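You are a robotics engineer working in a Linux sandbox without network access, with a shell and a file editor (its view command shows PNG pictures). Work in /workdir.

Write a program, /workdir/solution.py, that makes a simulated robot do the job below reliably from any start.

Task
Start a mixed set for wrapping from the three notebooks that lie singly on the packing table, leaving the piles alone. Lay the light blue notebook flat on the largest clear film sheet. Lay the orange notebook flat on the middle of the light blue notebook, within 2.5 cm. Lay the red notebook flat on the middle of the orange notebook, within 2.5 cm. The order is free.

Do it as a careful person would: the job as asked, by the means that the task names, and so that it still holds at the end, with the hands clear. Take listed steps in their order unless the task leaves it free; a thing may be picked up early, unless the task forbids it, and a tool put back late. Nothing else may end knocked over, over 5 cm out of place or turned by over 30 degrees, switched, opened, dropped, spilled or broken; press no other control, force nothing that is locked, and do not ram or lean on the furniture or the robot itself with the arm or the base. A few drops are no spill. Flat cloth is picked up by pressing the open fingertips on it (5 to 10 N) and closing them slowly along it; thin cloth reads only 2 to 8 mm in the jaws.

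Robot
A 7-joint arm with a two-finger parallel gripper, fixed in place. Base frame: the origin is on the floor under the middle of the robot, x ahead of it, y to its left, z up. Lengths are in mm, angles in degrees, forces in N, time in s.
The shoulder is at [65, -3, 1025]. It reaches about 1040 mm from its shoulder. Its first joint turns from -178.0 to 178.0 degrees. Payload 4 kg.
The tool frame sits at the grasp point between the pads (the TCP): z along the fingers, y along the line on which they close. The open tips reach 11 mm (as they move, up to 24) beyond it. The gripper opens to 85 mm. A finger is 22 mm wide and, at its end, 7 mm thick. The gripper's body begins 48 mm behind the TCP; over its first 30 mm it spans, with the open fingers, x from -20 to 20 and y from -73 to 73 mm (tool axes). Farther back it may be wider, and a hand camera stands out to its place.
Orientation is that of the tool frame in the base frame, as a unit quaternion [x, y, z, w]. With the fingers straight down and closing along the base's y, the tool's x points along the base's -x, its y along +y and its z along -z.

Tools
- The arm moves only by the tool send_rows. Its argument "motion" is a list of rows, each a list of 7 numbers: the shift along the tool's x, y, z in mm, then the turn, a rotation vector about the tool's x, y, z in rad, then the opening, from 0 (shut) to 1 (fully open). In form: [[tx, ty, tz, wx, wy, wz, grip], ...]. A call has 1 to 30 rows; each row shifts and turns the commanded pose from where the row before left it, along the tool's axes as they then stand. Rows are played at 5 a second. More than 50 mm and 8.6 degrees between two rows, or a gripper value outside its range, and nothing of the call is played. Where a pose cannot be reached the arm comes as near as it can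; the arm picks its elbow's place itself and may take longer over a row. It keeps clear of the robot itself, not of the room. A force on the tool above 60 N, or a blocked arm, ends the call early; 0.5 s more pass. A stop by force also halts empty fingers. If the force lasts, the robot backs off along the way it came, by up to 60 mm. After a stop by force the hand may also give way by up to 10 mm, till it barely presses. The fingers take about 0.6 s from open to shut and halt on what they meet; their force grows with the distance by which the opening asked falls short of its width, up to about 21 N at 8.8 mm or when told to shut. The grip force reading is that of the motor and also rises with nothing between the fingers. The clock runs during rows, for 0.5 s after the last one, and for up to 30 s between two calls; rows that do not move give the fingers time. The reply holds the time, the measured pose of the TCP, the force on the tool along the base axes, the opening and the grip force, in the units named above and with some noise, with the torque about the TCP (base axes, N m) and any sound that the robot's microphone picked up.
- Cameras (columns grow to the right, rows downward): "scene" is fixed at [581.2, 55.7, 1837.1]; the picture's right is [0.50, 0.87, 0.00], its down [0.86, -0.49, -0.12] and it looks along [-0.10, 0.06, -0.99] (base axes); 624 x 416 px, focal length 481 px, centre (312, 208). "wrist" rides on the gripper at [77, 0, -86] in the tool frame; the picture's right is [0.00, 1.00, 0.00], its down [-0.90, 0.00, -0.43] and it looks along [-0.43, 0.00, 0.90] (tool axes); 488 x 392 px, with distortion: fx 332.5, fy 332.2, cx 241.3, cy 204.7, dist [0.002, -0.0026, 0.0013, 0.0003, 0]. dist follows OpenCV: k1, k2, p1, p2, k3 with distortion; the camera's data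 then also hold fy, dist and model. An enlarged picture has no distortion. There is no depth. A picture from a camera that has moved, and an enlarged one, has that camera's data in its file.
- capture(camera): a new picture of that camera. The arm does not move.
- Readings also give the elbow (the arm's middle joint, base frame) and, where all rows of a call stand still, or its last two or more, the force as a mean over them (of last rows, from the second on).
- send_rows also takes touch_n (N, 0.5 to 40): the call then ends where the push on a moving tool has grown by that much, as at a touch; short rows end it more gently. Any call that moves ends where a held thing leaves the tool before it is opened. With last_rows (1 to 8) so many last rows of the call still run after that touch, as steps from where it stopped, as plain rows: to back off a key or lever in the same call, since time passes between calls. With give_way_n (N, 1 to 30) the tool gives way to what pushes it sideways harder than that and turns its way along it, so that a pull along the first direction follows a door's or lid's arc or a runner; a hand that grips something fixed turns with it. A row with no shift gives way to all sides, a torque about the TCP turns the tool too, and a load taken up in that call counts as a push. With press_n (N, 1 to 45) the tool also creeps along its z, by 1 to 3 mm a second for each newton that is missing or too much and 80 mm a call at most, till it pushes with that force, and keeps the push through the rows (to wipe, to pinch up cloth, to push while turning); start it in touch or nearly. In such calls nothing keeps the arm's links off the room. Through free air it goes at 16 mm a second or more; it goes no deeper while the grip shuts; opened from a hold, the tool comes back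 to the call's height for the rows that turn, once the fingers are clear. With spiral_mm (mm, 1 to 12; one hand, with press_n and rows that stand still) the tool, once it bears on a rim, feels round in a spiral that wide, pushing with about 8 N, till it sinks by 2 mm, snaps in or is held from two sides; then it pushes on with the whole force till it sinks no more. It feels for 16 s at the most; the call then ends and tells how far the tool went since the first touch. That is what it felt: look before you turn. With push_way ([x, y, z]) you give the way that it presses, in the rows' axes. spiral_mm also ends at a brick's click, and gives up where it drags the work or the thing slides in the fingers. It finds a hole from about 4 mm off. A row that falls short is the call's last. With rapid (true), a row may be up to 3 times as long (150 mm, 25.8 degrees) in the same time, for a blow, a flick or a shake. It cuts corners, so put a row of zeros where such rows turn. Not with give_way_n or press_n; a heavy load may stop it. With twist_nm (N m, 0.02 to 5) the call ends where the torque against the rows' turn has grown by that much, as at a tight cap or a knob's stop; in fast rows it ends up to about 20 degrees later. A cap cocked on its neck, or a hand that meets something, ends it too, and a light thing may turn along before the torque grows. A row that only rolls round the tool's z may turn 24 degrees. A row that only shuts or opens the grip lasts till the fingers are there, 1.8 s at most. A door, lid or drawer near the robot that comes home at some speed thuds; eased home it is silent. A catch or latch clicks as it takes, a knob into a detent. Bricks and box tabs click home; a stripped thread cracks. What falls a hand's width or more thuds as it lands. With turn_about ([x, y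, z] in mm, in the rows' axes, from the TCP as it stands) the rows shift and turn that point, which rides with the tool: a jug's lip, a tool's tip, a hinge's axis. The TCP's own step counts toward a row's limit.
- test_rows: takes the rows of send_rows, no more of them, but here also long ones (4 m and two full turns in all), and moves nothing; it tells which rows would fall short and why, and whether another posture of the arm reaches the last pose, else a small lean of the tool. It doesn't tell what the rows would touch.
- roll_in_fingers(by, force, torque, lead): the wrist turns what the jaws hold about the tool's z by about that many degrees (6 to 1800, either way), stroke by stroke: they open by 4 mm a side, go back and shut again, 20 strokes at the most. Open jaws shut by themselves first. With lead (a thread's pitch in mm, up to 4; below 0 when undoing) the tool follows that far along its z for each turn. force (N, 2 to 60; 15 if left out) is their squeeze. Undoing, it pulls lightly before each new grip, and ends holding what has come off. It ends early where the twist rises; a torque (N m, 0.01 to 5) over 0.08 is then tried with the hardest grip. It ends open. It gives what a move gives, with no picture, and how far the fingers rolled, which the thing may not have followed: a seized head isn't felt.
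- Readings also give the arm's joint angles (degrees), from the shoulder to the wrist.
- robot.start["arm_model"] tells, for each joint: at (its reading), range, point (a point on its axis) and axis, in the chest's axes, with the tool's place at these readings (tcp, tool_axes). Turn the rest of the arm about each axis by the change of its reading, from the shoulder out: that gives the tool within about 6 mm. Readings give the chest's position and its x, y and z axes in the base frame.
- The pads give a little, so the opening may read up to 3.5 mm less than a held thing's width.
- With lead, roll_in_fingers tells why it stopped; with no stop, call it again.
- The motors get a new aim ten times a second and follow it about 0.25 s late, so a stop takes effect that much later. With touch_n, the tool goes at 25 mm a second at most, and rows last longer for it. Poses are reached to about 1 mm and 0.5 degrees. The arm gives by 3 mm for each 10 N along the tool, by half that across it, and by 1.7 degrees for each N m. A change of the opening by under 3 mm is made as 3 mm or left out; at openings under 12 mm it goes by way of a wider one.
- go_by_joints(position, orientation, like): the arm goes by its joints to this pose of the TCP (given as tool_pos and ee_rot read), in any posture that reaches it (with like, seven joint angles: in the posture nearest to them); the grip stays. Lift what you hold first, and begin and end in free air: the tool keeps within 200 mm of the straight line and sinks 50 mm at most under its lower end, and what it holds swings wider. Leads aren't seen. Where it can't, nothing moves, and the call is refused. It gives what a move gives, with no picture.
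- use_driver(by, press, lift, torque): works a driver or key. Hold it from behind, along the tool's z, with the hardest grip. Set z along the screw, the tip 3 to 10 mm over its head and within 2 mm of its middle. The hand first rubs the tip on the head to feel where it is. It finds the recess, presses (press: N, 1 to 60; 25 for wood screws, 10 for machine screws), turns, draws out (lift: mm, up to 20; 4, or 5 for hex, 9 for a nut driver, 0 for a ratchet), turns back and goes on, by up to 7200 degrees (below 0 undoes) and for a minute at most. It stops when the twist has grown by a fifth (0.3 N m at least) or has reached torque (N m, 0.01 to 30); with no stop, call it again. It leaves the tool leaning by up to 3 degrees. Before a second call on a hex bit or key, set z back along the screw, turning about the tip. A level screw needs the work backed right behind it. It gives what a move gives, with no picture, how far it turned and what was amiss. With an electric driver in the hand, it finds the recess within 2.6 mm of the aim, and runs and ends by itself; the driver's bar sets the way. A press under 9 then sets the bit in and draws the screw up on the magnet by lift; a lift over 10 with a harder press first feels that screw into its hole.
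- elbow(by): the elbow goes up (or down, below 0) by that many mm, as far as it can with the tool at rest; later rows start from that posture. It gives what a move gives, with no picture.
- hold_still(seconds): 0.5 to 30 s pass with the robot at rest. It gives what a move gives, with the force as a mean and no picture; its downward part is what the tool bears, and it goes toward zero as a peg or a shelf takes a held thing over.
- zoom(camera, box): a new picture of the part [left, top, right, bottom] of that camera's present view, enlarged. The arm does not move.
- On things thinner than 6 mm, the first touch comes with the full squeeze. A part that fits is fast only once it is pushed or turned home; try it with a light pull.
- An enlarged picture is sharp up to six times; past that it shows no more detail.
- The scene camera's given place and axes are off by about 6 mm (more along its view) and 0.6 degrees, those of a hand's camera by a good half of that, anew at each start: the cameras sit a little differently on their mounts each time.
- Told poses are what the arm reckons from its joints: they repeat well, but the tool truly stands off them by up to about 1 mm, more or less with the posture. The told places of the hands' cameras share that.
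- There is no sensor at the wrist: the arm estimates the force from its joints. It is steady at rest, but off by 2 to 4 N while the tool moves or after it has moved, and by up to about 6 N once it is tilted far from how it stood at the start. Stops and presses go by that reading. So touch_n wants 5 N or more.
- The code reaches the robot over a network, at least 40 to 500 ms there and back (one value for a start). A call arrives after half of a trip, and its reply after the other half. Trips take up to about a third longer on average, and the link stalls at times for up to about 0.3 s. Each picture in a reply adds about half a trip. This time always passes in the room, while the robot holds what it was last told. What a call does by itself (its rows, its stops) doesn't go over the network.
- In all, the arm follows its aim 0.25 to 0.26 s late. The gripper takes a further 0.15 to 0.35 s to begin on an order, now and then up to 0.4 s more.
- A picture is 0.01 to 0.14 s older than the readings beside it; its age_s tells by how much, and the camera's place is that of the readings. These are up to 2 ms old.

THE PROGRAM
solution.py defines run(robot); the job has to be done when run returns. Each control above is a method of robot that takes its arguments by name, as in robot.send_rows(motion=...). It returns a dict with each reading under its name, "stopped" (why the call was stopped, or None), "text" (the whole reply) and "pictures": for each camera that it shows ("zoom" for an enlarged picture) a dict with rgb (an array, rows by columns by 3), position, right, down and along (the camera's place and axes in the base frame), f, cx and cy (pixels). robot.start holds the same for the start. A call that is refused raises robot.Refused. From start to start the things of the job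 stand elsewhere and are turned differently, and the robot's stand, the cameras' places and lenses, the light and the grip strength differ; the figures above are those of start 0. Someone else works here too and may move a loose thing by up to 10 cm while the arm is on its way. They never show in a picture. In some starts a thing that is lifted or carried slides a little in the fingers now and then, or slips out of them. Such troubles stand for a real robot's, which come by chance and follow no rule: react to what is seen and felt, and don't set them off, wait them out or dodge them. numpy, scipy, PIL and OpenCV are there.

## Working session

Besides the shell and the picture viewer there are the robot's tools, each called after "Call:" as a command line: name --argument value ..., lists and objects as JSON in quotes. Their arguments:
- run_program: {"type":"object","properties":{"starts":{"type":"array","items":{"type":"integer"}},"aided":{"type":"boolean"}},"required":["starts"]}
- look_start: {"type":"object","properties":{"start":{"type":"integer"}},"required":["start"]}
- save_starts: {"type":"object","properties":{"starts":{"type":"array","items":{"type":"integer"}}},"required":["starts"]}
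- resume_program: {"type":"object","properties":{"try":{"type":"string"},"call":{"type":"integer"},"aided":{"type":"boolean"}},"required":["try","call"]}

Start 0 reads:
time: 0.0
tool_pos: [305.0, 426.6, 969.3]
ee_rot: [0.0, 1.0, 0.0, 0.0]
wrist_force: [0.0, 0.0, 0.0]
wrist_torque: [0.0, 0.0, 0.0]
width: 85.0
finger_force: 0.1
joint angles: [56.9, 28.5, -4.9, 83.3, 2.5, 68.3, 117.9]
elbow: [174.0, 165.1, 1394.9]
chest position: [-0.2, -0.0, 1024.7]
chest axes: [[1.0, 0.0, 0.0], [0.0, 1.0, 0.0], [0.0, 0.0, 1.0]]
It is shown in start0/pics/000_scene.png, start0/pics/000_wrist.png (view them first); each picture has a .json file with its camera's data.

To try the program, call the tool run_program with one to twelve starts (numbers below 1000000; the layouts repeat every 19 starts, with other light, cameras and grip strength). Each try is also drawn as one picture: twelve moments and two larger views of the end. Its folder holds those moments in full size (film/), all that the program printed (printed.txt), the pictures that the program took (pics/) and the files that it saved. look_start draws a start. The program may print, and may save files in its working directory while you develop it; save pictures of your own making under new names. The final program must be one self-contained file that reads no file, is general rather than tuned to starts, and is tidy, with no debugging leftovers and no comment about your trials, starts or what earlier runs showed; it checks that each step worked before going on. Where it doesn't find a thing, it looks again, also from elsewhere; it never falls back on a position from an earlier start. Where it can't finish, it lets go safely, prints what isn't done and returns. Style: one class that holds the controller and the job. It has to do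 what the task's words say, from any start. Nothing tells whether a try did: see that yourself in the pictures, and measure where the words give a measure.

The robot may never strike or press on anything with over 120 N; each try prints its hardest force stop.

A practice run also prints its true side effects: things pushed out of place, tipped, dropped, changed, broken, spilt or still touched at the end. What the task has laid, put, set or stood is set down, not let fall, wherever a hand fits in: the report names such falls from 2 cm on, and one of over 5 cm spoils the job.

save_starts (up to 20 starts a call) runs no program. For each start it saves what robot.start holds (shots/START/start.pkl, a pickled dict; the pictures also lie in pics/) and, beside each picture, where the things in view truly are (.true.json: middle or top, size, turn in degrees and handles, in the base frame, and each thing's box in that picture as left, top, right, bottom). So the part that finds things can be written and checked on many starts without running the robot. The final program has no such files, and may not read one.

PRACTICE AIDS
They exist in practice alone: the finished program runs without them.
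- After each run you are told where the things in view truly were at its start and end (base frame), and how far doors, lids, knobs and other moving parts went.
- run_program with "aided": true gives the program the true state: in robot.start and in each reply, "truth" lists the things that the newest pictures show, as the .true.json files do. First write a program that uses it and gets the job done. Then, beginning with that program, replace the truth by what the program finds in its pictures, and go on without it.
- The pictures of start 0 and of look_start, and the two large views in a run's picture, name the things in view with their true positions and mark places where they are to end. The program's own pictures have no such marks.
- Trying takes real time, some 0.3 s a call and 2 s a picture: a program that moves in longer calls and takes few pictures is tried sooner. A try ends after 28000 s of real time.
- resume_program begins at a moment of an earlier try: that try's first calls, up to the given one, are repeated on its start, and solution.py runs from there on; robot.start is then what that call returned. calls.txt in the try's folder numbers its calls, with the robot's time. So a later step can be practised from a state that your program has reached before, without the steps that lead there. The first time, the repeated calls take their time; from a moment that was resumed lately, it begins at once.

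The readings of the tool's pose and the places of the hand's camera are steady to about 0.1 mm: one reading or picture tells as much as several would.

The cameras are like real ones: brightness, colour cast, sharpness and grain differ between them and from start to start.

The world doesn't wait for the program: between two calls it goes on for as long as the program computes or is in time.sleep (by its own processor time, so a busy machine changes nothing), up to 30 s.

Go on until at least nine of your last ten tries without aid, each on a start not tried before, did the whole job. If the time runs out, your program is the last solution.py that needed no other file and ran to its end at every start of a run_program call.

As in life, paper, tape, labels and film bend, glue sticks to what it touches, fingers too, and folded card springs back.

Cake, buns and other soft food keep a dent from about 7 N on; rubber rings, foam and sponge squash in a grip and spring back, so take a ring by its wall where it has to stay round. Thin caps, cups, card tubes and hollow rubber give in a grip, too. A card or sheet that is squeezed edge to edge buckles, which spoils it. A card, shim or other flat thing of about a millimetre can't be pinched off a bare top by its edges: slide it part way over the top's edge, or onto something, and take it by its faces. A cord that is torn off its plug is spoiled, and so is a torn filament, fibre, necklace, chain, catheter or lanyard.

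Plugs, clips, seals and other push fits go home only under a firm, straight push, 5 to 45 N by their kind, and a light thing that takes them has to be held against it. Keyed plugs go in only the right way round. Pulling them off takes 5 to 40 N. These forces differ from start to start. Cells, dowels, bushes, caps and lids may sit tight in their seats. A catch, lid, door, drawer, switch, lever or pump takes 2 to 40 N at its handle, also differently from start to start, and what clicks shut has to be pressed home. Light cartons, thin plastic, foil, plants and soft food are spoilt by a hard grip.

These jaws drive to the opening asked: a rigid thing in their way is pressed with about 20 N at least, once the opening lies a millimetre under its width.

```bash
cd /workdir; ls -laR . | head -50; cat start0/pics/*.json; nproc; free -g
```

```text
.:
total 16
drwxr-xr-x  4 agent agent 4096 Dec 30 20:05 .
drwxr-xr-x 22 root  root  4096 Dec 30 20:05 ..
drwxr-xr-x  2 agent agent 4096 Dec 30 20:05 pics
drwxr-xr-x  3 agent agent 4096 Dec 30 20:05 start0

./pics:
total 8
drwxr-xr-x 2 agent agent 4096 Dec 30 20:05 .
drwxr-xr-x 4 agent agent 4096 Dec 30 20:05 ..

./start0:
total 12
drwxr-xr-x 3 agent agent 4096 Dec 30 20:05 .
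drwxr-xr-x 4 agent agent 4096 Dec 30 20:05 ..
drwxr-xr-x 2 agent agent 4096 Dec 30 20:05 pics

./start0/pics:
total 648
drwxr-xr-x 2 agent agent   4096 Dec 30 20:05 .
drwxr-xr-x 3 agent agent   4096 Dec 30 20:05 ..
-rw-r--r-- 1 agent agent    192 Jan  1  1970 000_scene.json
-rw-r--r-- 1 agent agent 378905 Jan  1  1970 000_scene.png
-rw-r--r-- 1 agent agent    268 Jan  1  1970 000_wrist.json
-rw-r--r-- 1 agent agent 264137 Jan  1  1970 000_wrist.png
{"position": [581.2, 55.7, 1837.1], "right": [0.4957, 0.8685, 0.0], "down": [0.8623, -0.4922, -0.119], "along": [-0.1034, 0.059, -0.9929], "f": 480.7, "cx": 312.0, "cy": 208.0, "age_s": 0.035}{"position": [228.9, 427.0, 1055.9], "right": [-0.0013, 1.0, 0.002], "down": [0.9024, 0.0003, 0.4309], "along": [0.4309, 0.0023, -0.9024], "f": 332.5, "cx": 241.3, "cy": 204.7, "fy": 332.2, "dist": [0.002, -0.0026, 0.0013, 0.0003, 0], "model": "radial", "age_s": 0.05}2
               total        used        free      shared  buff/cache   available
Mem:               3           0           3           0           0           3
Swap:              0           0           0
```

View /workdir/start0/pics/000_scene.png

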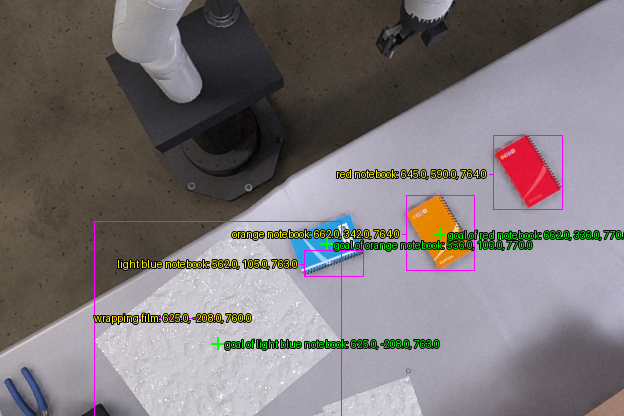

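View /workdir/start0/pics/000_wrist.png

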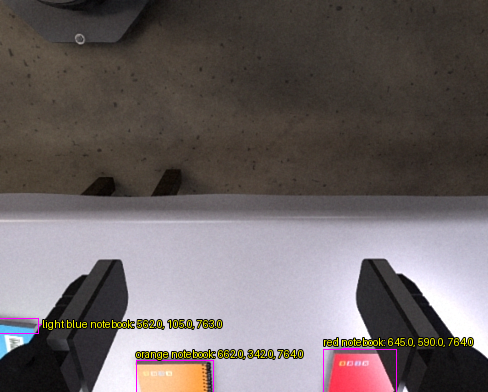

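Call:
save_starts --starts '[0,1,2,3,4,5,6,7,8,9,10,11,12,13,14,15,16,17,18]'

```text
shots/0: start.pkl, pics/000_scene.true.json, pics/000_wrist.true.json
shots/1: start.pkl, pics/000_scene.true.json, pics/000_wrist.true.json
shots/2: start.pkl, pics/000_scene.true.json, pics/000_wrist.true.json
shots/3: start.pkl, pics/000_scene.true.json, pics/000_wrist.true.json
shots/4: start.pkl, pics/000_scene.true.json, pics/000_wrist.true.json
shots/5: start.pkl, pics/000_scene.true.json, pics/000_wrist.true.json
shots/6: start.pkl, pics/000_scene.true.json, pics/000_wrist.true.json
shots/7: start.pkl, pics/000_scene.true.json, pics/000_wrist.true.json
shots/8: start.pkl, pics/000_scene.true.json, pics/000_wrist.true.json
shots/9: start.pkl, pics/000_scene.true.json, pics/000_wrist.true.json
shots/10: start.pkl, pics/000_scene.true.json, pics/000_wrist.true.json
shots/11: start.pkl, pics/000_scene.true.json, pics/000_wrist.true.json
shots/12: start.pkl, pics/000_scene.true.json, pics/000_wrist.true.json
shots/13: start.pkl, pics/000_scene.true.json, pics/000_wrist.true.json
shots/14: start.pkl, pics/000_scene.true.json, pics/000_wrist.true.json
shots/15: start.pkl, pics/000_scene.true.json, pics/000_wrist.true.json
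shots/16: start.pkl, pics/000_scene.true.json, pics/000_wrist.true.json
shots/17: start.pkl, pics/000_scene.true.json, pics/000_wrist.true.json
shots/18: start.pkl, pics/000_scene.true.json, pics/000_wrist.true.json
```

```bash
cd /workdir; ls shots/0 shots/0/pics; cat shots/0/pics/*.true.json; echo; python3 -c "
import pickle
d=pickle.load(open('shots/0/start.pkl','rb'))
for k,v in d.items():
    if k=='pictures':
        for c,p in v.items(): print(c,{a:(b if a!='rgb' else b.shape) for a,b in p.items()})
    else: print(k,repr(v))
"; python3 -c "import cv2,scipy,numpy,sys;print(cv2.__version__,scipy.__version__,numpy.__version__,sys.version)"; pip list 2>/dev/null
```

```text
shots/0:
pics
start.pkl

shots/0/pics:
000_scene.json
000_scene.png
000_scene.true.json
000_wrist.json
000_wrist.png
000_wrist.true.json
{"time_s": 0.0, "things": [{"name": "light blue notebook", "centre": [562.0, 105.0, 763.0], "size": [94.0, 146.0, 7.0], "yaw": 171.0, "tilt": 0, "foot_top_z": [760.0, 767.0], "box": [304, 250, 363, 276]}, {"name": "wrapping film", "centre": [625.0, -208.0, 760.0], "corners": [[828.0, -388.0, 760.0], [763.0, 26.0, 760.0], [422.0, -28.0, 760.0], [487.0, -442.0, 760.0]], "top_z": 760.0, "own_corners": [[422.0, -28.0, 760.0], [487.0, -442.0, 760.0], [828.0, -388.0, 760.0], [763.0, 26.0, 760.0]], "lies_open": 1.0, "box": [94, 221, 341, 416]}, {"name": "orange notebook", "centre": [662.0, 342.0, 764.0], "size": [94.0, 146.0, 7.0], "yaw": -90.0, "tilt": 0, "foot_top_z": [760.0, 767.0], "box": [406, 195, 474, 270]}, {"name": "red notebook", "centre": [645.0, 590.0, 764.0], "size": [94.0, 146.0, 7.0], "yaw": -90.0, "tilt": 0, "foot_top_z": [760.0, 767.0], "box": [493, 135, 562, 209]}]}{"time_s": 0.0, "things": [{"name": "light blue notebook", "centre": [562.0, 105.0, 763.0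], "size": [94.0, 146.0, 7.0], "yaw": 171.0, "tilt": 0, "foot_top_z": [760.0, 767.0], "box": [-16, 318, 38, 333]}, {"name": "wrapping film", "centre": [625.0, -208.0, 760.0], "corners": [[828.0, -388.0, 760.0], [763.0, 26.0, 760.0], [422.0, -28.0, 760.0], [487.0, -442.0, 760.0]], "top_z": 760.0, "own_corners": [[422.0, -28.0, 760.0], [487.0, -442.0, 760.0], [828.0, -388.0, 760.0], [763.0, 26.0, 760.0]], "lies_open": 1.0}, {"name": "orange notebook", "centre": [662.0, 342.0, 764.0], "size": [94.0, 146.0, 7.0], "yaw": -90.0, "tilt": 0, "foot_top_z": [760.0, 767.0], "box": [136, 360, 213, 411]}, {"name": "red notebook", "centre": [645.0, 590.0, 764.0], "size": [94.0, 146.0, 7.0], "yaw": -90.0, "tilt": 0, "foot_top_z": [760.0, 767.0], "box": [323, 349, 396, 411]}]}
stopped None
text 'time: 0.0\ntool_pos: [305.0, 426.6, 969.3]\nee_rot: [0.0, 1.0, 0.0, 0.0]\nwrist_force: [0.0, 0.0, 0.0]\nwrist_torque: [0.0, 0.0, 0.0]\nwidth: 85.0\nfinger_force: 0.1\njoint angles: [56.9, 28.5, -4.9, 83.3, 2.5, 68.3, 117.9]\nelbow: [174.0, 165.1, 1394.9]\nchest position: [-0.2, -0.0, 1024.7]\nchest axes: [[1.0, 0.0, 0.0], [0.0, 1.0, 0.0], [0.0, 0.0, 1.0]]'
time 0.0
tool_pos [305.0, 426.6, 969.3]
ee_rot [0.0, 1.0, 0.0, 0.0]
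wrist_force [0.0, 0.0, 0.0]
wrist_torque [0.0, 0.0, 0.0]
width 85.0
finger_force 0.1
joint angles [56.9, 28.5, -4.9, 83.3, 2.5, 68.3, 117.9]
elbow [174.0, 165.1, 1394.9]
chest position [-0.2, -0.0, 1024.7]
chest axes [[1.0, 0.0, 0.0], [0.0, 1.0, 0.0], [0.0, 0.0, 1.0]]
scene {'position': array([ 581.2,   55.7, 1837.1]), 'right': array([0.4957, 0.8685, 0.    ]), 'down': array([ 0.8623, -0.4922, -0.119 ]), 'along': array([-0.1034,  0.059 , -0.9929]), 'f': 480.7, 'cx': 312.0, 'cy': 208.0, 'age_s': 0.035, 'rgb': (416, 624, 3)}
wrist {'position': array([ 228.9,  427. , 1055.9]), 'right': array([-0.0013,  1.    ,  0.002 ]), 'down': array([9.024e-01, 3.000e-04, 4.309e-01]), 'along': array([ 0.4309,  0.0023, -0.9024]), 'f': 332.5, 'cx': 241.3, 'cy': 204.7, 'fy': 332.2, 'dist': array([ 0.002 , -0.0026,  0.0013,  0.0003,  0.    ]), 'model': 'radial', 'age_s': 0.05, 'rgb': (392, 488, 3)}
arm_model {'at': [56.9, 28.5, -4.89, 83.28, 2.53, 68.27, 117.89], 'range': [[-175.0, 175.0], [-126.0, 126.0], [-175.0, 175.0], [2.0, 145.0], [-175.0, 175.0], [-117.0, 117.0], [-175.0, 175.0]], 'point': [[60.0, 0.0, -128.4], [64.5, -2.9, 0.0], [124.7, 77.7, 184.9], [173.9, 164.8, 370.0], [258.9, 339.1, 293.3], [304.8, 426.2, 254.2], [304.7, 426.4, 86.8]], 'axis': [[0.0, 0.0, 1.0], [-0.8377, 0.5461, 0.0], [-0.2606, -0.3997, -0.8788], [-0.8756, 0.4814, 0.0407], [-0.4345, -0.8215, 0.3693], [-0.884, 0.4674, -0.0003], [-0.0008, -0.0008, 1.0]], 'slides': [False, False, False, False, False, False, False], 'tcp': [304.8, 426.6, -55.3], 'tool_axes': [[-1.0, -0.0004, -0.0008], [-0.0004, 1.0, 0.0008], [0.0008, 0.0008, -1.0]]}
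4.12.0 1.16.1 2.3.5 3.13.15 (main, Aug  5 2026, 12:25:43) [GCC 15.3.0]
```

```bash
cd /workdir; mkdir -p dev; cat > dev/mont.py <<'E'
import pickle,numpy as np,cv2
for g in range(4):
    ims=[]
    for s in range(g*6,min(19,g*6+6)):
        d=pickle.load(open(f'shots/{s}/start.pkl','rb'))
        im=d['pictures']['scene']['rgb'][:,:,::-1].copy()
        im=cv2.resize(im,(624,416))
        cv2.putText(im,str(s),(5,25),0,0.8,(0,255,255),2)
        ims.append(im)
    while len(ims)<6: ims.append(np.zeros_like(ims[0]))
    cv2.imwrite(f'dev/m{g}.png',np.vstack([np.hstack(ims[i*2:i*2+2]) for i in range(3)]))
E
python3 dev/mont.py
```

```text
(no output)
```

View /workdir/dev/m0.png

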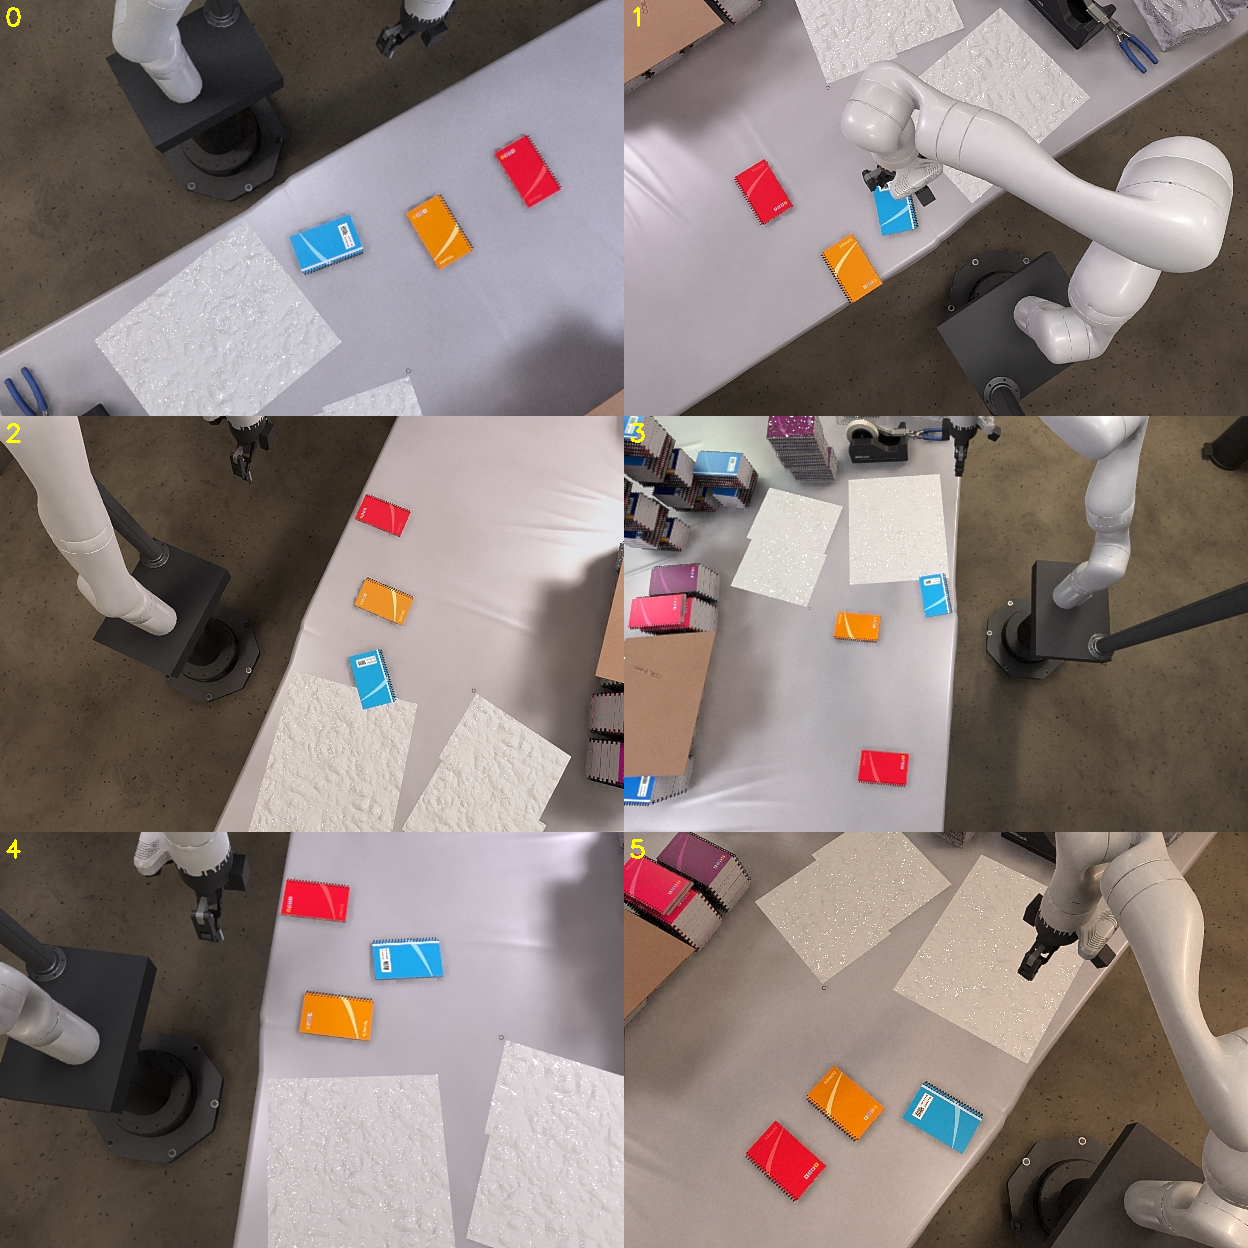

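View /workdir/dev/m1.png

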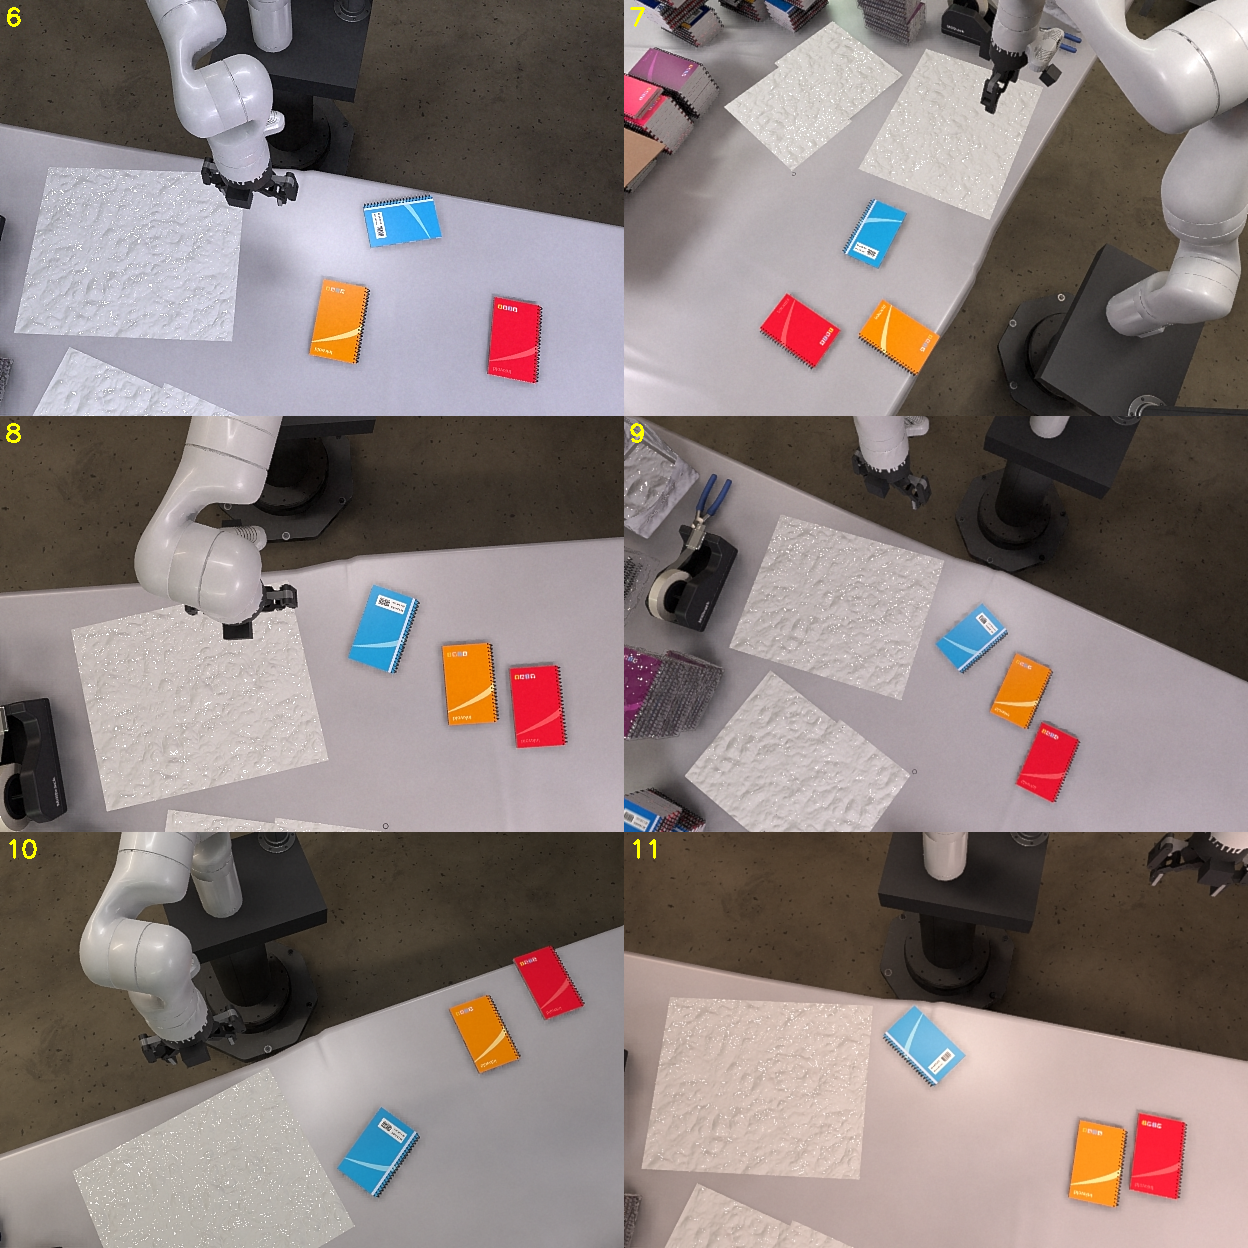

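View /workdir/dev/m2.png

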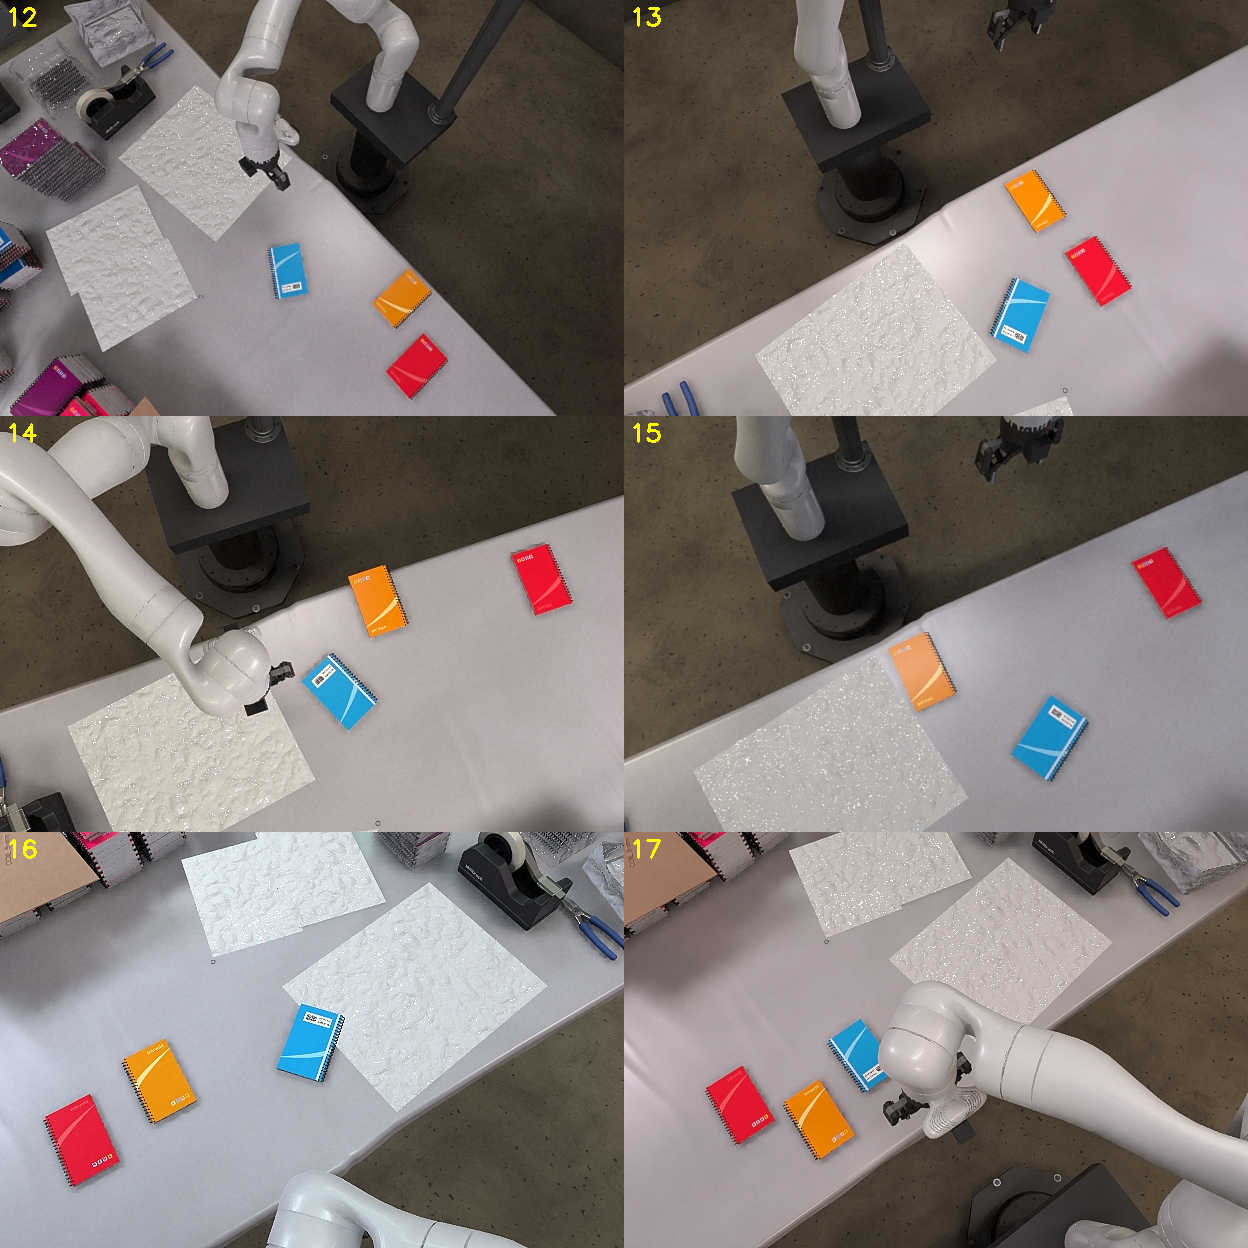

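```bash
cd /workdir; python3 -c "
import pickle,json
for s in range(19):
    d=pickle.load(open(f'shots/{s}/start.pkl','rb'))
    p=d['pictures']['scene']
    print(s,d['tool_pos'],d['ee_rot'],d['joint angles'],d['chest position'],p['position'],p['f'],p['rgb'].shape,d['pictures']['wrist']['rgb'].shape)
    for t in json.load(open(f'shots/{s}/pics/000_scene.true.json'))['things']:
        print('    ',t['name'],t['centre'],t.get('size'),t.get('yaw'),t.get('tilt'),t.get('foot_top_z'),t.get('own_corners'))
"
```

```text
0 [305.0, 426.6, 969.3] [0.0, 1.0, 0.0, 0.0] [56.9, 28.5, -4.9, 83.3, 2.5, 68.3, 117.9] [-0.2, -0.0, 1024.7] [ 581.2   55.7 1837.1] 480.7 (416, 624, 3) (392, 488, 3)
     light blue notebook [562.0, 105.0, 763.0] [94.0, 146.0, 7.0] 171.0 0 [760.0, 767.0] None
     wrapping film [625.0, -208.0, 760.0] None None None None [[422.0, -28.0, 760.0], [487.0, -442.0, 760.0], [828.0, -388.0, 760.0], [763.0, 26.0, 760.0]]
     orange notebook [662.0, 342.0, 764.0] [94.0, 146.0, 7.0] -90.0 0 [760.0, 767.0] None
     red notebook [645.0, 590.0, 764.0] [94.0, 146.0, 7.0] -90.0 0 [760.0, 767.0] None
1 [477.0, 83.8, 1018.1] [0.001, 1.0, 0.001, 0.001] [-24.5, 26.0, -53.5, 89.6, 21.3, 75.1, 148.3] [0.1, 0.0, 1025.0] [ 288.5  117.1 1769.1] 405.0 (416, 624, 3) (392, 488, 3)
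     light blue notebook [478.0, 137.0, 763.0] [94.0, 146.0, 7.0] 69.0 0 [760.0, 767.0] None
     wrapping film [575.0, -208.0, 760.0] None None None None [[372.0, -28.0, 760.0], [437.0, -442.0, 760.0], [778.0, -389.0, 760.0], [713.0, 26.0, 760.0]]
     orange notebook [399.0, 315.0, 764.0] [94.0, 146.0, 7.0] -90.0 0 [760.0, 767.0] None
     red notebook [686.0, 404.0, 764.0] [94.0, 146.0, 7.0] -90.0 0 [760.0, 767.0] None
     cover of the light blue notebook [479.0, 141.0, 767.0] None None None None None
2 [211.3, 408.4, 1025.0] [0.0, 1.0, 0.0, 0.0] [68.9, 18.6, -0.8, 87.9, 0.3, 73.5, 110.3] [-0.2, 0.0, 1024.9] [ 566.8  -58.4 1761.8] 371.1 (416, 624, 3) (392, 488, 3)
     light blue notebook [677.0, 90.0, 763.0] [94.0, 146.0, 7.0] -142.0 0 [760.0, 767.0] None
     wrapping film [675.0, -158.0, 760.0] None None None None [[472.0, 22.0, 760.0], [537.0, -392.0, 760.0], [878.0, -338.0, 760.0], [813.0, 76.0, 760.0]]
     orange notebook [625.0, 308.0, 764.0] [94.0, 146.0, 7.0] -90.0 0 [760.0, 767.0] None
     red notebook [522.0, 559.0, 764.0] [94.0, 146.0, 7.0] -90.0 0 [760.0, 767.0] None
3 [471.2, -279.8, 1031.5] [-0.001, 1.0, 0.0, 0.0] [-17.3, 27.8, 28.4, 75.1, -13.0, 80.3, -134.8] [0.1, -0.1, 1024.7] [ 487.1  393.2 1816.7] 324.7 (416, 624, 3) (392, 488, 3)
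     light blue notebook [514.0, 40.0, 763.0] [94.0, 146.0, 7.0] 14.0 0 [760.0, 767.0] None
     wrapping film [675.0, -208.0, 760.0] None None None None [[472.0, -28.0, 760.0], [537.0, -442.0, 760.0], [878.0, -388.0, 760.0], [813.0, 26.0, 760.0]]
     orange notebook [765.0, 175.0, 764.0] [94.0, 146.0, 7.0] -90.0 0 [760.0, 767.0] None
     red notebook [625.0, 602.0, 764.0] [94.0, 146.0, 7.0] -90.0 0 [760.0, 767.0] None
     strip of tape [687.0, -533.0, 854.0] [18.0, 60.0, 0.0] -82.0 0 [854.0, 854.0] None
     cover of the light blue notebook [518.0, 41.0, 767.0] None None None None None
4 [394.3, 173.6, 1053.4] [0.0, 1.0, 0.001, 0.001] [-3.6, 13.1, -38.6, 93.3, 8.3, 76.4, 143.8] [-0.1, -0.2, 1024.8] [ 583.1 -205.2 1710.5] 477.2 (416, 624, 3) (392, 488, 3)
     light blue notebook [731.0, 275.0, 763.0] [94.0, 146.0, 7.0] -80.0 0 [760.0, 767.0] None
     wrapping film [675.0, -208.0, 760.0] None None None None [[472.0, -28.0, 760.0], [537.0, -443.0, 760.0], [878.0, -389.0, 760.0], [813.0, 26.0, 760.0]]
     orange notebook [595.0, 125.0, 764.0] [94.0, 146.0, 7.0] -90.0 0 [760.0, 767.0] None
     red notebook [516.0, 392.0, 764.0] [94.0, 146.0, 7.0] -90.0 0 [760.0, 767.0] None
5 [514.4, -175.9, 1013.6] [0.0, 1.0, 0.0, 0.0] [2.5, 28.5, 38.8, 80.1, -17.9, 77.6, -143.3] [-0.0, -0.0, 1024.9] [ 429.4  224.6 1761.7] 470.3 (416, 624, 3) (392, 488, 3)
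     light blue notebook [492.0, 127.0, 763.0] [94.0, 146.0, 7.0] 99.0 0 [760.0, 767.0] None
     wrapping film [625.0, -258.0, 760.0] None None None None [[422.0, -78.0, 760.0], [487.0, -492.0, 760.0], [828.0, -439.0, 760.0], [763.0, -24.0, 760.0]]
     orange notebook [672.0, 239.0, 764.0] [94.0, 146.0, 7.0] -90.0 0 [760.0, 767.0] None
     red notebook [687.0, 404.0, 764.0] [94.0, 146.0, 7.0] -90.0 0 [760.0, 767.0] None
     cover of the light blue notebook [491.0, 131.0, 767.0] None None None None None
6 [536.0, 90.2, 984.6] [0.0, 1.0, 0.0, 0.0] [-20.5, 37.2, -55.2, 82.0, 30.7, 76.6, 143.9] [0.0, 0.0, 1024.7] [ 802.5  232.6 1791.8] 525.3 (416, 624, 3) (392, 488, 3)
     light blue notebook [461.0, 360.0, 763.0] [94.0, 146.0, 7.0] 20.0 0 [760.0, 767.0] None
     wrapping film [625.0, -158.0, 760.0] None None None None [[422.0, 22.0, 760.0], [487.0, -392.0, 760.0], [828.0, -339.0, 760.0], [763.0, 76.0, 760.0]]
     orange notebook [685.0, 273.0, 764.0] [94.0, 146.0, 7.0] -90.0 0 [760.0, 767.0] None
     red notebook [655.0, 607.0, 764.0] [94.0, 146.0, 7.0] -90.0 0 [760.0, 767.0] None
     cover of the light blue notebook [465.0, 361.0, 767.0] None None None None None
     coil offcut [888.0, 172.0, 761.0] [12.0, 10.0, 2.0] -90.0 0 [760.0, 762.0] None
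7 [511.9, -182.5, 998.1] [0.001, 1.0, 0.0, 0.0] [3.0, 29.7, 41.0, 82.1, -19.6, 75.5, -140.9] [0.0, -0.2, 1024.8] [ 327.3  367.3 1702.9] 429.3 (416, 624, 3) (392, 488, 3)
     light blue notebook [631.0, 142.0, 763.0] [94.0, 146.0, 7.0] -172.0 0 [760.0, 767.0] None
     wrapping film [625.0, -208.0, 760.0] None None None None [[422.0, -28.0, 760.0], [487.0, -442.0, 760.0], [828.0, -389.0, 760.0], [763.0, 26.0, 760.0]]
     orange notebook [454.0, 306.0, 764.0] [94.0, 146.0, 7.0] -90.0 0 [760.0, 767.0] None
     red notebook [637.0, 405.0, 764.0] [94.0, 146.0, 7.0] -90.0 0 [760.0, 767.0] None
     cover of the light blue notebook [627.0, 141.0, 767.0] None None None None None
     tape dispenser [724.0, -521.0, 828.0] [98.0, 215.0, 136.0] -82.0 0 [760.0, 896.0] None
     tape roll [773.0, -515.0, 846.0] None None None None None
8 [542.8, -27.1, 1005.6] [0.0, 1.0, 0.0, 0.001] [23.3, 29.2, 43.4, 82.0, -20.2, 76.6, -159.0] [-0.2, -0.0, 1024.8] [ 631.    71.4 1765.8] 538.2 (416, 624, 3) (392, 488, 3)
     light blue notebook [578.0, 197.0, 763.0] [94.0, 146.0, 7.0] -113.0 0 [760.0, 767.0] None
     wrapping film [675.0, -158.0, 760.0] None None None None [[472.0, 22.0, 760.0], [537.0, -393.0, 760.0], [878.0, -339.0, 760.0], [813.0, 76.0, 760.0]]
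     orange notebook [690.0, 349.0, 764.0] [94.0, 146.0, 7.0] -90.0 0 [760.0, 767.0] None
     red notebook [740.0, 470.0, 764.0] [94.0, 146.0, 7.0] -90.0 0 [760.0, 767.0] None
     cover of the light blue notebook [577.0, 194.0, 767.0] None None None None None
9 [507.9, -192.6, 977.8] [0.002, 1.0, -0.001, 0.0] [1.5, 30.7, 40.3, 84.4, -20.2, 72.3, -139.2] [0.0, 0.0, 1024.7] [ 815.9   56.5 1736.6] 425.6 (416, 624, 3) (392, 488, 3)
     light blue notebook [665.0, 62.0, 763.0] [94.0, 146.0, 7.0] -113.0 0 [760.0, 767.0] None
     wrapping film [725.0, -258.0, 760.0] None None None None [[522.0, -78.0, 760.0], [587.0, -493.0, 760.0], [928.0, -439.0, 760.0], [863.0, -24.0, 760.0]]
     orange notebook [726.0, 214.0, 764.0] [94.0, 146.0, 7.0] -90.0 0 [760.0, 767.0] None
     red notebook [842.0, 328.0, 764.0] [94.0, 146.0, 7.0] -90.0 0 [760.0, 767.0] None
     cover of the light blue notebook [664.0, 59.0, 767.0] None None None None None
10 [476.2, -114.7, 1017.7] [0.0, 1.0, 0.0, 0.0] [15.0, 21.3, 43.4, 90.8, -15.0, 74.0, -149.4] [-0.0, 0.2, 1024.8] [ 761.   -26.8 1814.9] 538.7 (416, 624, 3) (392, 488, 3)
     light blue notebook [704.0, 119.0, 763.0] [94.0, 146.0, 7.0] -147.0 0 [760.0, 767.0] None
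     wrapping film [675.0, -208.0, 760.0] None None None None [[472.0, -28.0, 760.0], [537.0, -443.0, 760.0], [878.0, -389.0, 760.0], [813.0, 26.0, 760.0]]
     orange notebook [556.0, 411.0, 764.0] [94.0, 146.0, 7.0] -90.0 0 [760.0, 767.0] None
     red notebook [500.0, 586.0, 764.0] [94.0, 146.0, 7.0] -90.0 0 [760.0, 767.0] None
     cover of the light blue notebook [701.0, 117.0, 767.0] None None None None None
11 [206.5, 410.9, 1050.1] [0.0, 1.0, 0.0, 0.0] [70.0, 17.8, -0.3, 84.2, 0.1, 77.9, 109.7] [0.1, -0.0, 1024.7] [ 700.3  119.6 1806.1] 535.9 (416, 624, 3) (392, 488, 3)
     light blue notebook [485.0, 42.0, 763.0] [94.0, 146.0, 7.0] 146.0 0 [760.0, 767.0] None
     wrapping film [625.0, -258.0, 760.0] None None None None [[422.0, -78.0, 760.0], [487.0, -492.0, 760.0], [828.0, -438.0, 760.0], [763.0, -24.0, 760.0]]
     orange notebook [641.0, 416.0, 764.0] [94.0, 146.0, 7.0] -90.0 0 [760.0, 767.0] None
     red notebook [604.0, 526.0, 764.0] [94.0, 146.0, 7.0] -90.0 0 [760.0, 767.0] None
12 [550.0, 48.6, 987.9] [0.0, 1.0, 0.0, 0.0] [-26.2, 39.7, -59.1, 79.7, 33.9, 79.3, 147.0] [-0.0, -0.1, 1024.8] [ 699.   382.2 1844.3] 377.9 (416, 624, 3) (392, 488, 3)
     light blue notebook [661.0, 229.0, 763.0] [94.0, 146.0, 7.0] 149.0 0 [760.0, 767.0] None
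     wrapping film [625.0, -208.0, 760.0] None None None None [[422.0, -28.0, 760.0], [487.0, -442.0, 760.0], [828.0, -388.0, 760.0], [763.0, 26.0, 760.0]]
     orange notebook [472.0, 500.0, 764.0] [94.0, 146.0, 7.0] -90.0 0 [760.0, 767.0] None
     red notebook [568.0, 649.0, 764.0] [94.0, 146.0, 7.0] -90.0 0 [760.0, 767.0] None
     cover of the light blue notebook [658.0, 231.0, 767.0] None None None None None
     coil offcut [888.0, 122.0, 761.0] [12.0, 10.0, 2.0] -90.0 0 [760.0, 762.0] None
13 [267.1, 374.3, 1041.7] [0.0, 1.0, 0.0, 0.0] [60.7, 17.0, -0.3, 87.0, 0.1, 76.0, 119.0] [0.1, 0.1, 1024.8] [ 742.3  -84.9 1762.1] 428.0 (416, 624, 3) (392, 488, 3)
     light blue notebook [753.0, 124.0, 763.0] [94.0, 146.0, 7.0] 35.0 0 [760.0, 767.0] None
     wrapping film [675.0, -208.0, 760.0] None None None None [[472.0, -28.0, 760.0], [537.0, -443.0, 760.0], [878.0, -389.0, 760.0], [813.0, 26.0, 760.0]]
     orange notebook [537.0, 312.0, 764.0] [94.0, 146.0, 7.0] -90.0 0 [760.0, 767.0] None
     red notebook [759.0, 344.0, 764.0] [94.0, 146.0, 7.0] -90.0 0 [760.0, 767.0] None
14 [543.0, -18.3, 952.9] [0.0, 1.0, 0.0, 0.0] [-37.2, 43.7, -64.7, 85.5, 40.0, 76.3, 149.1] [0.0, -0.0, 1024.9] [ 613.7   57.2 1852. ] 501.1 (416, 624, 3) (392, 488, 3)
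     light blue notebook [602.0, 137.0, 763.0] [94.0, 146.0, 7.0] -65.0 0 [760.0, 767.0] None
     wrapping film [625.0, -208.0, 760.0] None None None None [[422.0, -28.0, 760.0], [487.0, -442.0, 760.0], [828.0, -389.0, 760.0], [763.0, 26.0, 760.0]]
     orange notebook [441.0, 285.0, 764.0] [94.0, 146.0, 7.0] -90.0 0 [760.0, 767.0] None
     red notebook [512.0, 654.0, 764.0] [94.0, 146.0, 7.0] -90.0 0 [760.0, 767.0] None
     cover of the light blue notebook [604.0, 134.0, 767.0] None None None None None
     coil offcut [888.0, 122.0, 761.0] [12.0, 10.0, 2.0] -90.0 0 [760.0, 762.0] None
15 [294.9, 374.0, 1047.3] [0.0, 1.0, 0.0, 0.0] [54.4, 18.9, -4.7, 83.4, 1.6, 77.8, 120.9] [0.2, -0.0, 1024.8] [ 716.5   29.9 1823.5] 517.0 (416, 624, 3) (392, 488, 3)
     light blue notebook [730.0, 275.0, 763.0] [94.0, 146.0, 7.0] -151.0 0 [760.0, 767.0] None
     wrapping film [625.0, -158.0, 760.0] None None None None [[422.0, 22.0, 760.0], [487.0, -392.0, 760.0], [828.0, -338.0, 760.0], [763.0, 76.0, 760.0]]
     orange notebook [497.0, 100.0, 764.0] [94.0, 146.0, 7.0] -90.0 0 [760.0, 767.0] None
     red notebook [545.0, 666.0, 764.0] [94.0, 146.0, 7.0] -90.0 0 [760.0, 767.0] None
16 [371.8, 233.6, 986.7] [0.0, 1.0, 0.0, 0.0] [20.2, 16.0, -21.1, 100.4, 6.3, 64.7, 136.7] [-0.2, 0.1, 1024.8] [ 352.7  248.  1745. ] 552.3 (416, 624, 3) (392, 488, 3)
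     light blue notebook [723.0, 37.0, 763.0] [94.0, 146.0, 7.0] 41.0 0 [760.0, 767.0] None
     wrapping film [725.0, -208.0, 760.0] None None None None [[522.0, -28.0, 760.0], [587.0, -443.0, 760.0], [928.0, -389.0, 760.0], [863.0, 26.0, 760.0]]
     orange notebook [802.0, 329.0, 764.0] [94.0, 146.0, 7.0] -90.0 0 [760.0, 767.0] None
     red notebook [769.0, 497.0, 764.0] [94.0, 146.0, 7.0] -90.0 0 [760.0, 767.0] None
17 [444.7, 115.2, 1016.5] [0.0, 1.0, 0.0, -0.001] [-15.7, 19.9, -43.9, 93.9, 14.3, 72.1, 149.1] [0.1, -0.1, 1024.7] [ 328.4  191.1 1748.4] 462.7 (416, 624, 3) (392, 488, 3)
     light blue notebook [647.0, 157.0, 763.0] [94.0, 146.0, 7.0] -88.0 0 [760.0, 767.0] None
     wrapping film [675.0, -258.0, 760.0] None None None None [[472.0, -78.0, 760.0], [537.0, -493.0, 760.0], [878.0, -439.0, 760.0], [813.0, -24.0, 760.0]]
     orange notebook [582.0, 309.0, 764.0] [94.0, 146.0, 7.0] -90.0 0 [760.0, 767.0] None
     red notebook [706.0, 430.0, 764.0] [94.0, 146.0, 7.0] -90.0 0 [760.0, 767.0] None
     cover of the light blue notebook [647.0, 153.0, 767.0] None None None None None
18 [481.4, 251.5, 1002.5] [0.0, 1.0, -0.001, 0.0] [17.4, 28.6, -21.7, 79.1, 10.6, 74.4, 140.5] [-0.1, 0.0, 1025.0] [ 646.1  277.4 1854.7] 383.5 (416, 624, 3) (392, 488, 3)
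     light blue notebook [774.0, 147.0, 763.0] [94.0, 146.0, 7.0] -29.0 0 [760.0, 767.0] None
     wrapping film [675.0, -208.0, 760.0] None None None None [[472.0, -28.0, 760.0], [537.0, -443.0, 760.0], [878.0, -389.0, 760.0], [813.0, 26.0, 760.0]]
     orange notebook [521.0, 328.0, 764.0] [94.0, 146.0, 7.0] -90.0 0 [760.0, 767.0] None
     red notebook [550.0, 616.0, 764.0] [94.0, 146.0, 7.0] -90.0 0 [760.0, 767.0] None
     cover of the light blue notebook [777.0, 145.0, 767.0] None None None None None
```

```bash
cd /workdir; cat > dev/ortho.py <<'E'
import pickle,json,numpy as np,cv2,sys
def proj(p,P):
    d=P-np.asarray(p['position']); z=d@np.asarray(p['along'])
    return np.stack([p['cx']+p['f']*(d@np.asarray(p['right']))/z,p['cy']+p['f']*(d@np.asarray(p['down']))/z],-1)
def ortho(p,z=760,x0=-300,x1=1300,y0=-800,y1=900,s=2):
    X,Y=np.meshgrid(np.arange(x1,x0,-s),np.arange(y1,y0,-s),indexing='ij')
    uv=proj(p,np.stack([X,Y,np.full_like(X,z)],-1).astype(float)).astype(np.float32)
    im=cv2.remap(p['rgb'][:,:,::-1].copy(),uv[...,0]-.5,uv[...,1]-.5,cv2.INTER_CUBIC)
    for x in range(x0,x1,100):
        r=int((x1-x)/s); cv2.line(im,(0,r),(12,r),(0,255,255)); cv2.putText(im,str(x),(14,r+4),0,.35,(0,255,255))
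    for y in range(y0,y1,100):
        c=int((y1-y)/s); cv2.line(im,(c,0),(c,12),(0,255,255)); cv2.putText(im,str(y),(c-10,24),0,.35,(0,255,255))
    for x in range(x0,x1,100):
        for y in range(y0,y1,100): cv2.circle(im,(int((y1-y)/s),int((x1-x)/s)),1,(0,255,255))
    return im
if __name__=='__main__':
    ims=[ortho(pickle.load(open(f'shots/{s}/start.pkl','rb'))['pictures']['scene']) for s in map(int,sys.argv[1:])]
    cv2.imwrite('dev/o.png',np.hstack(ims))
E
python3 dev/ortho.py 12 3
```

```text
(no output)
```

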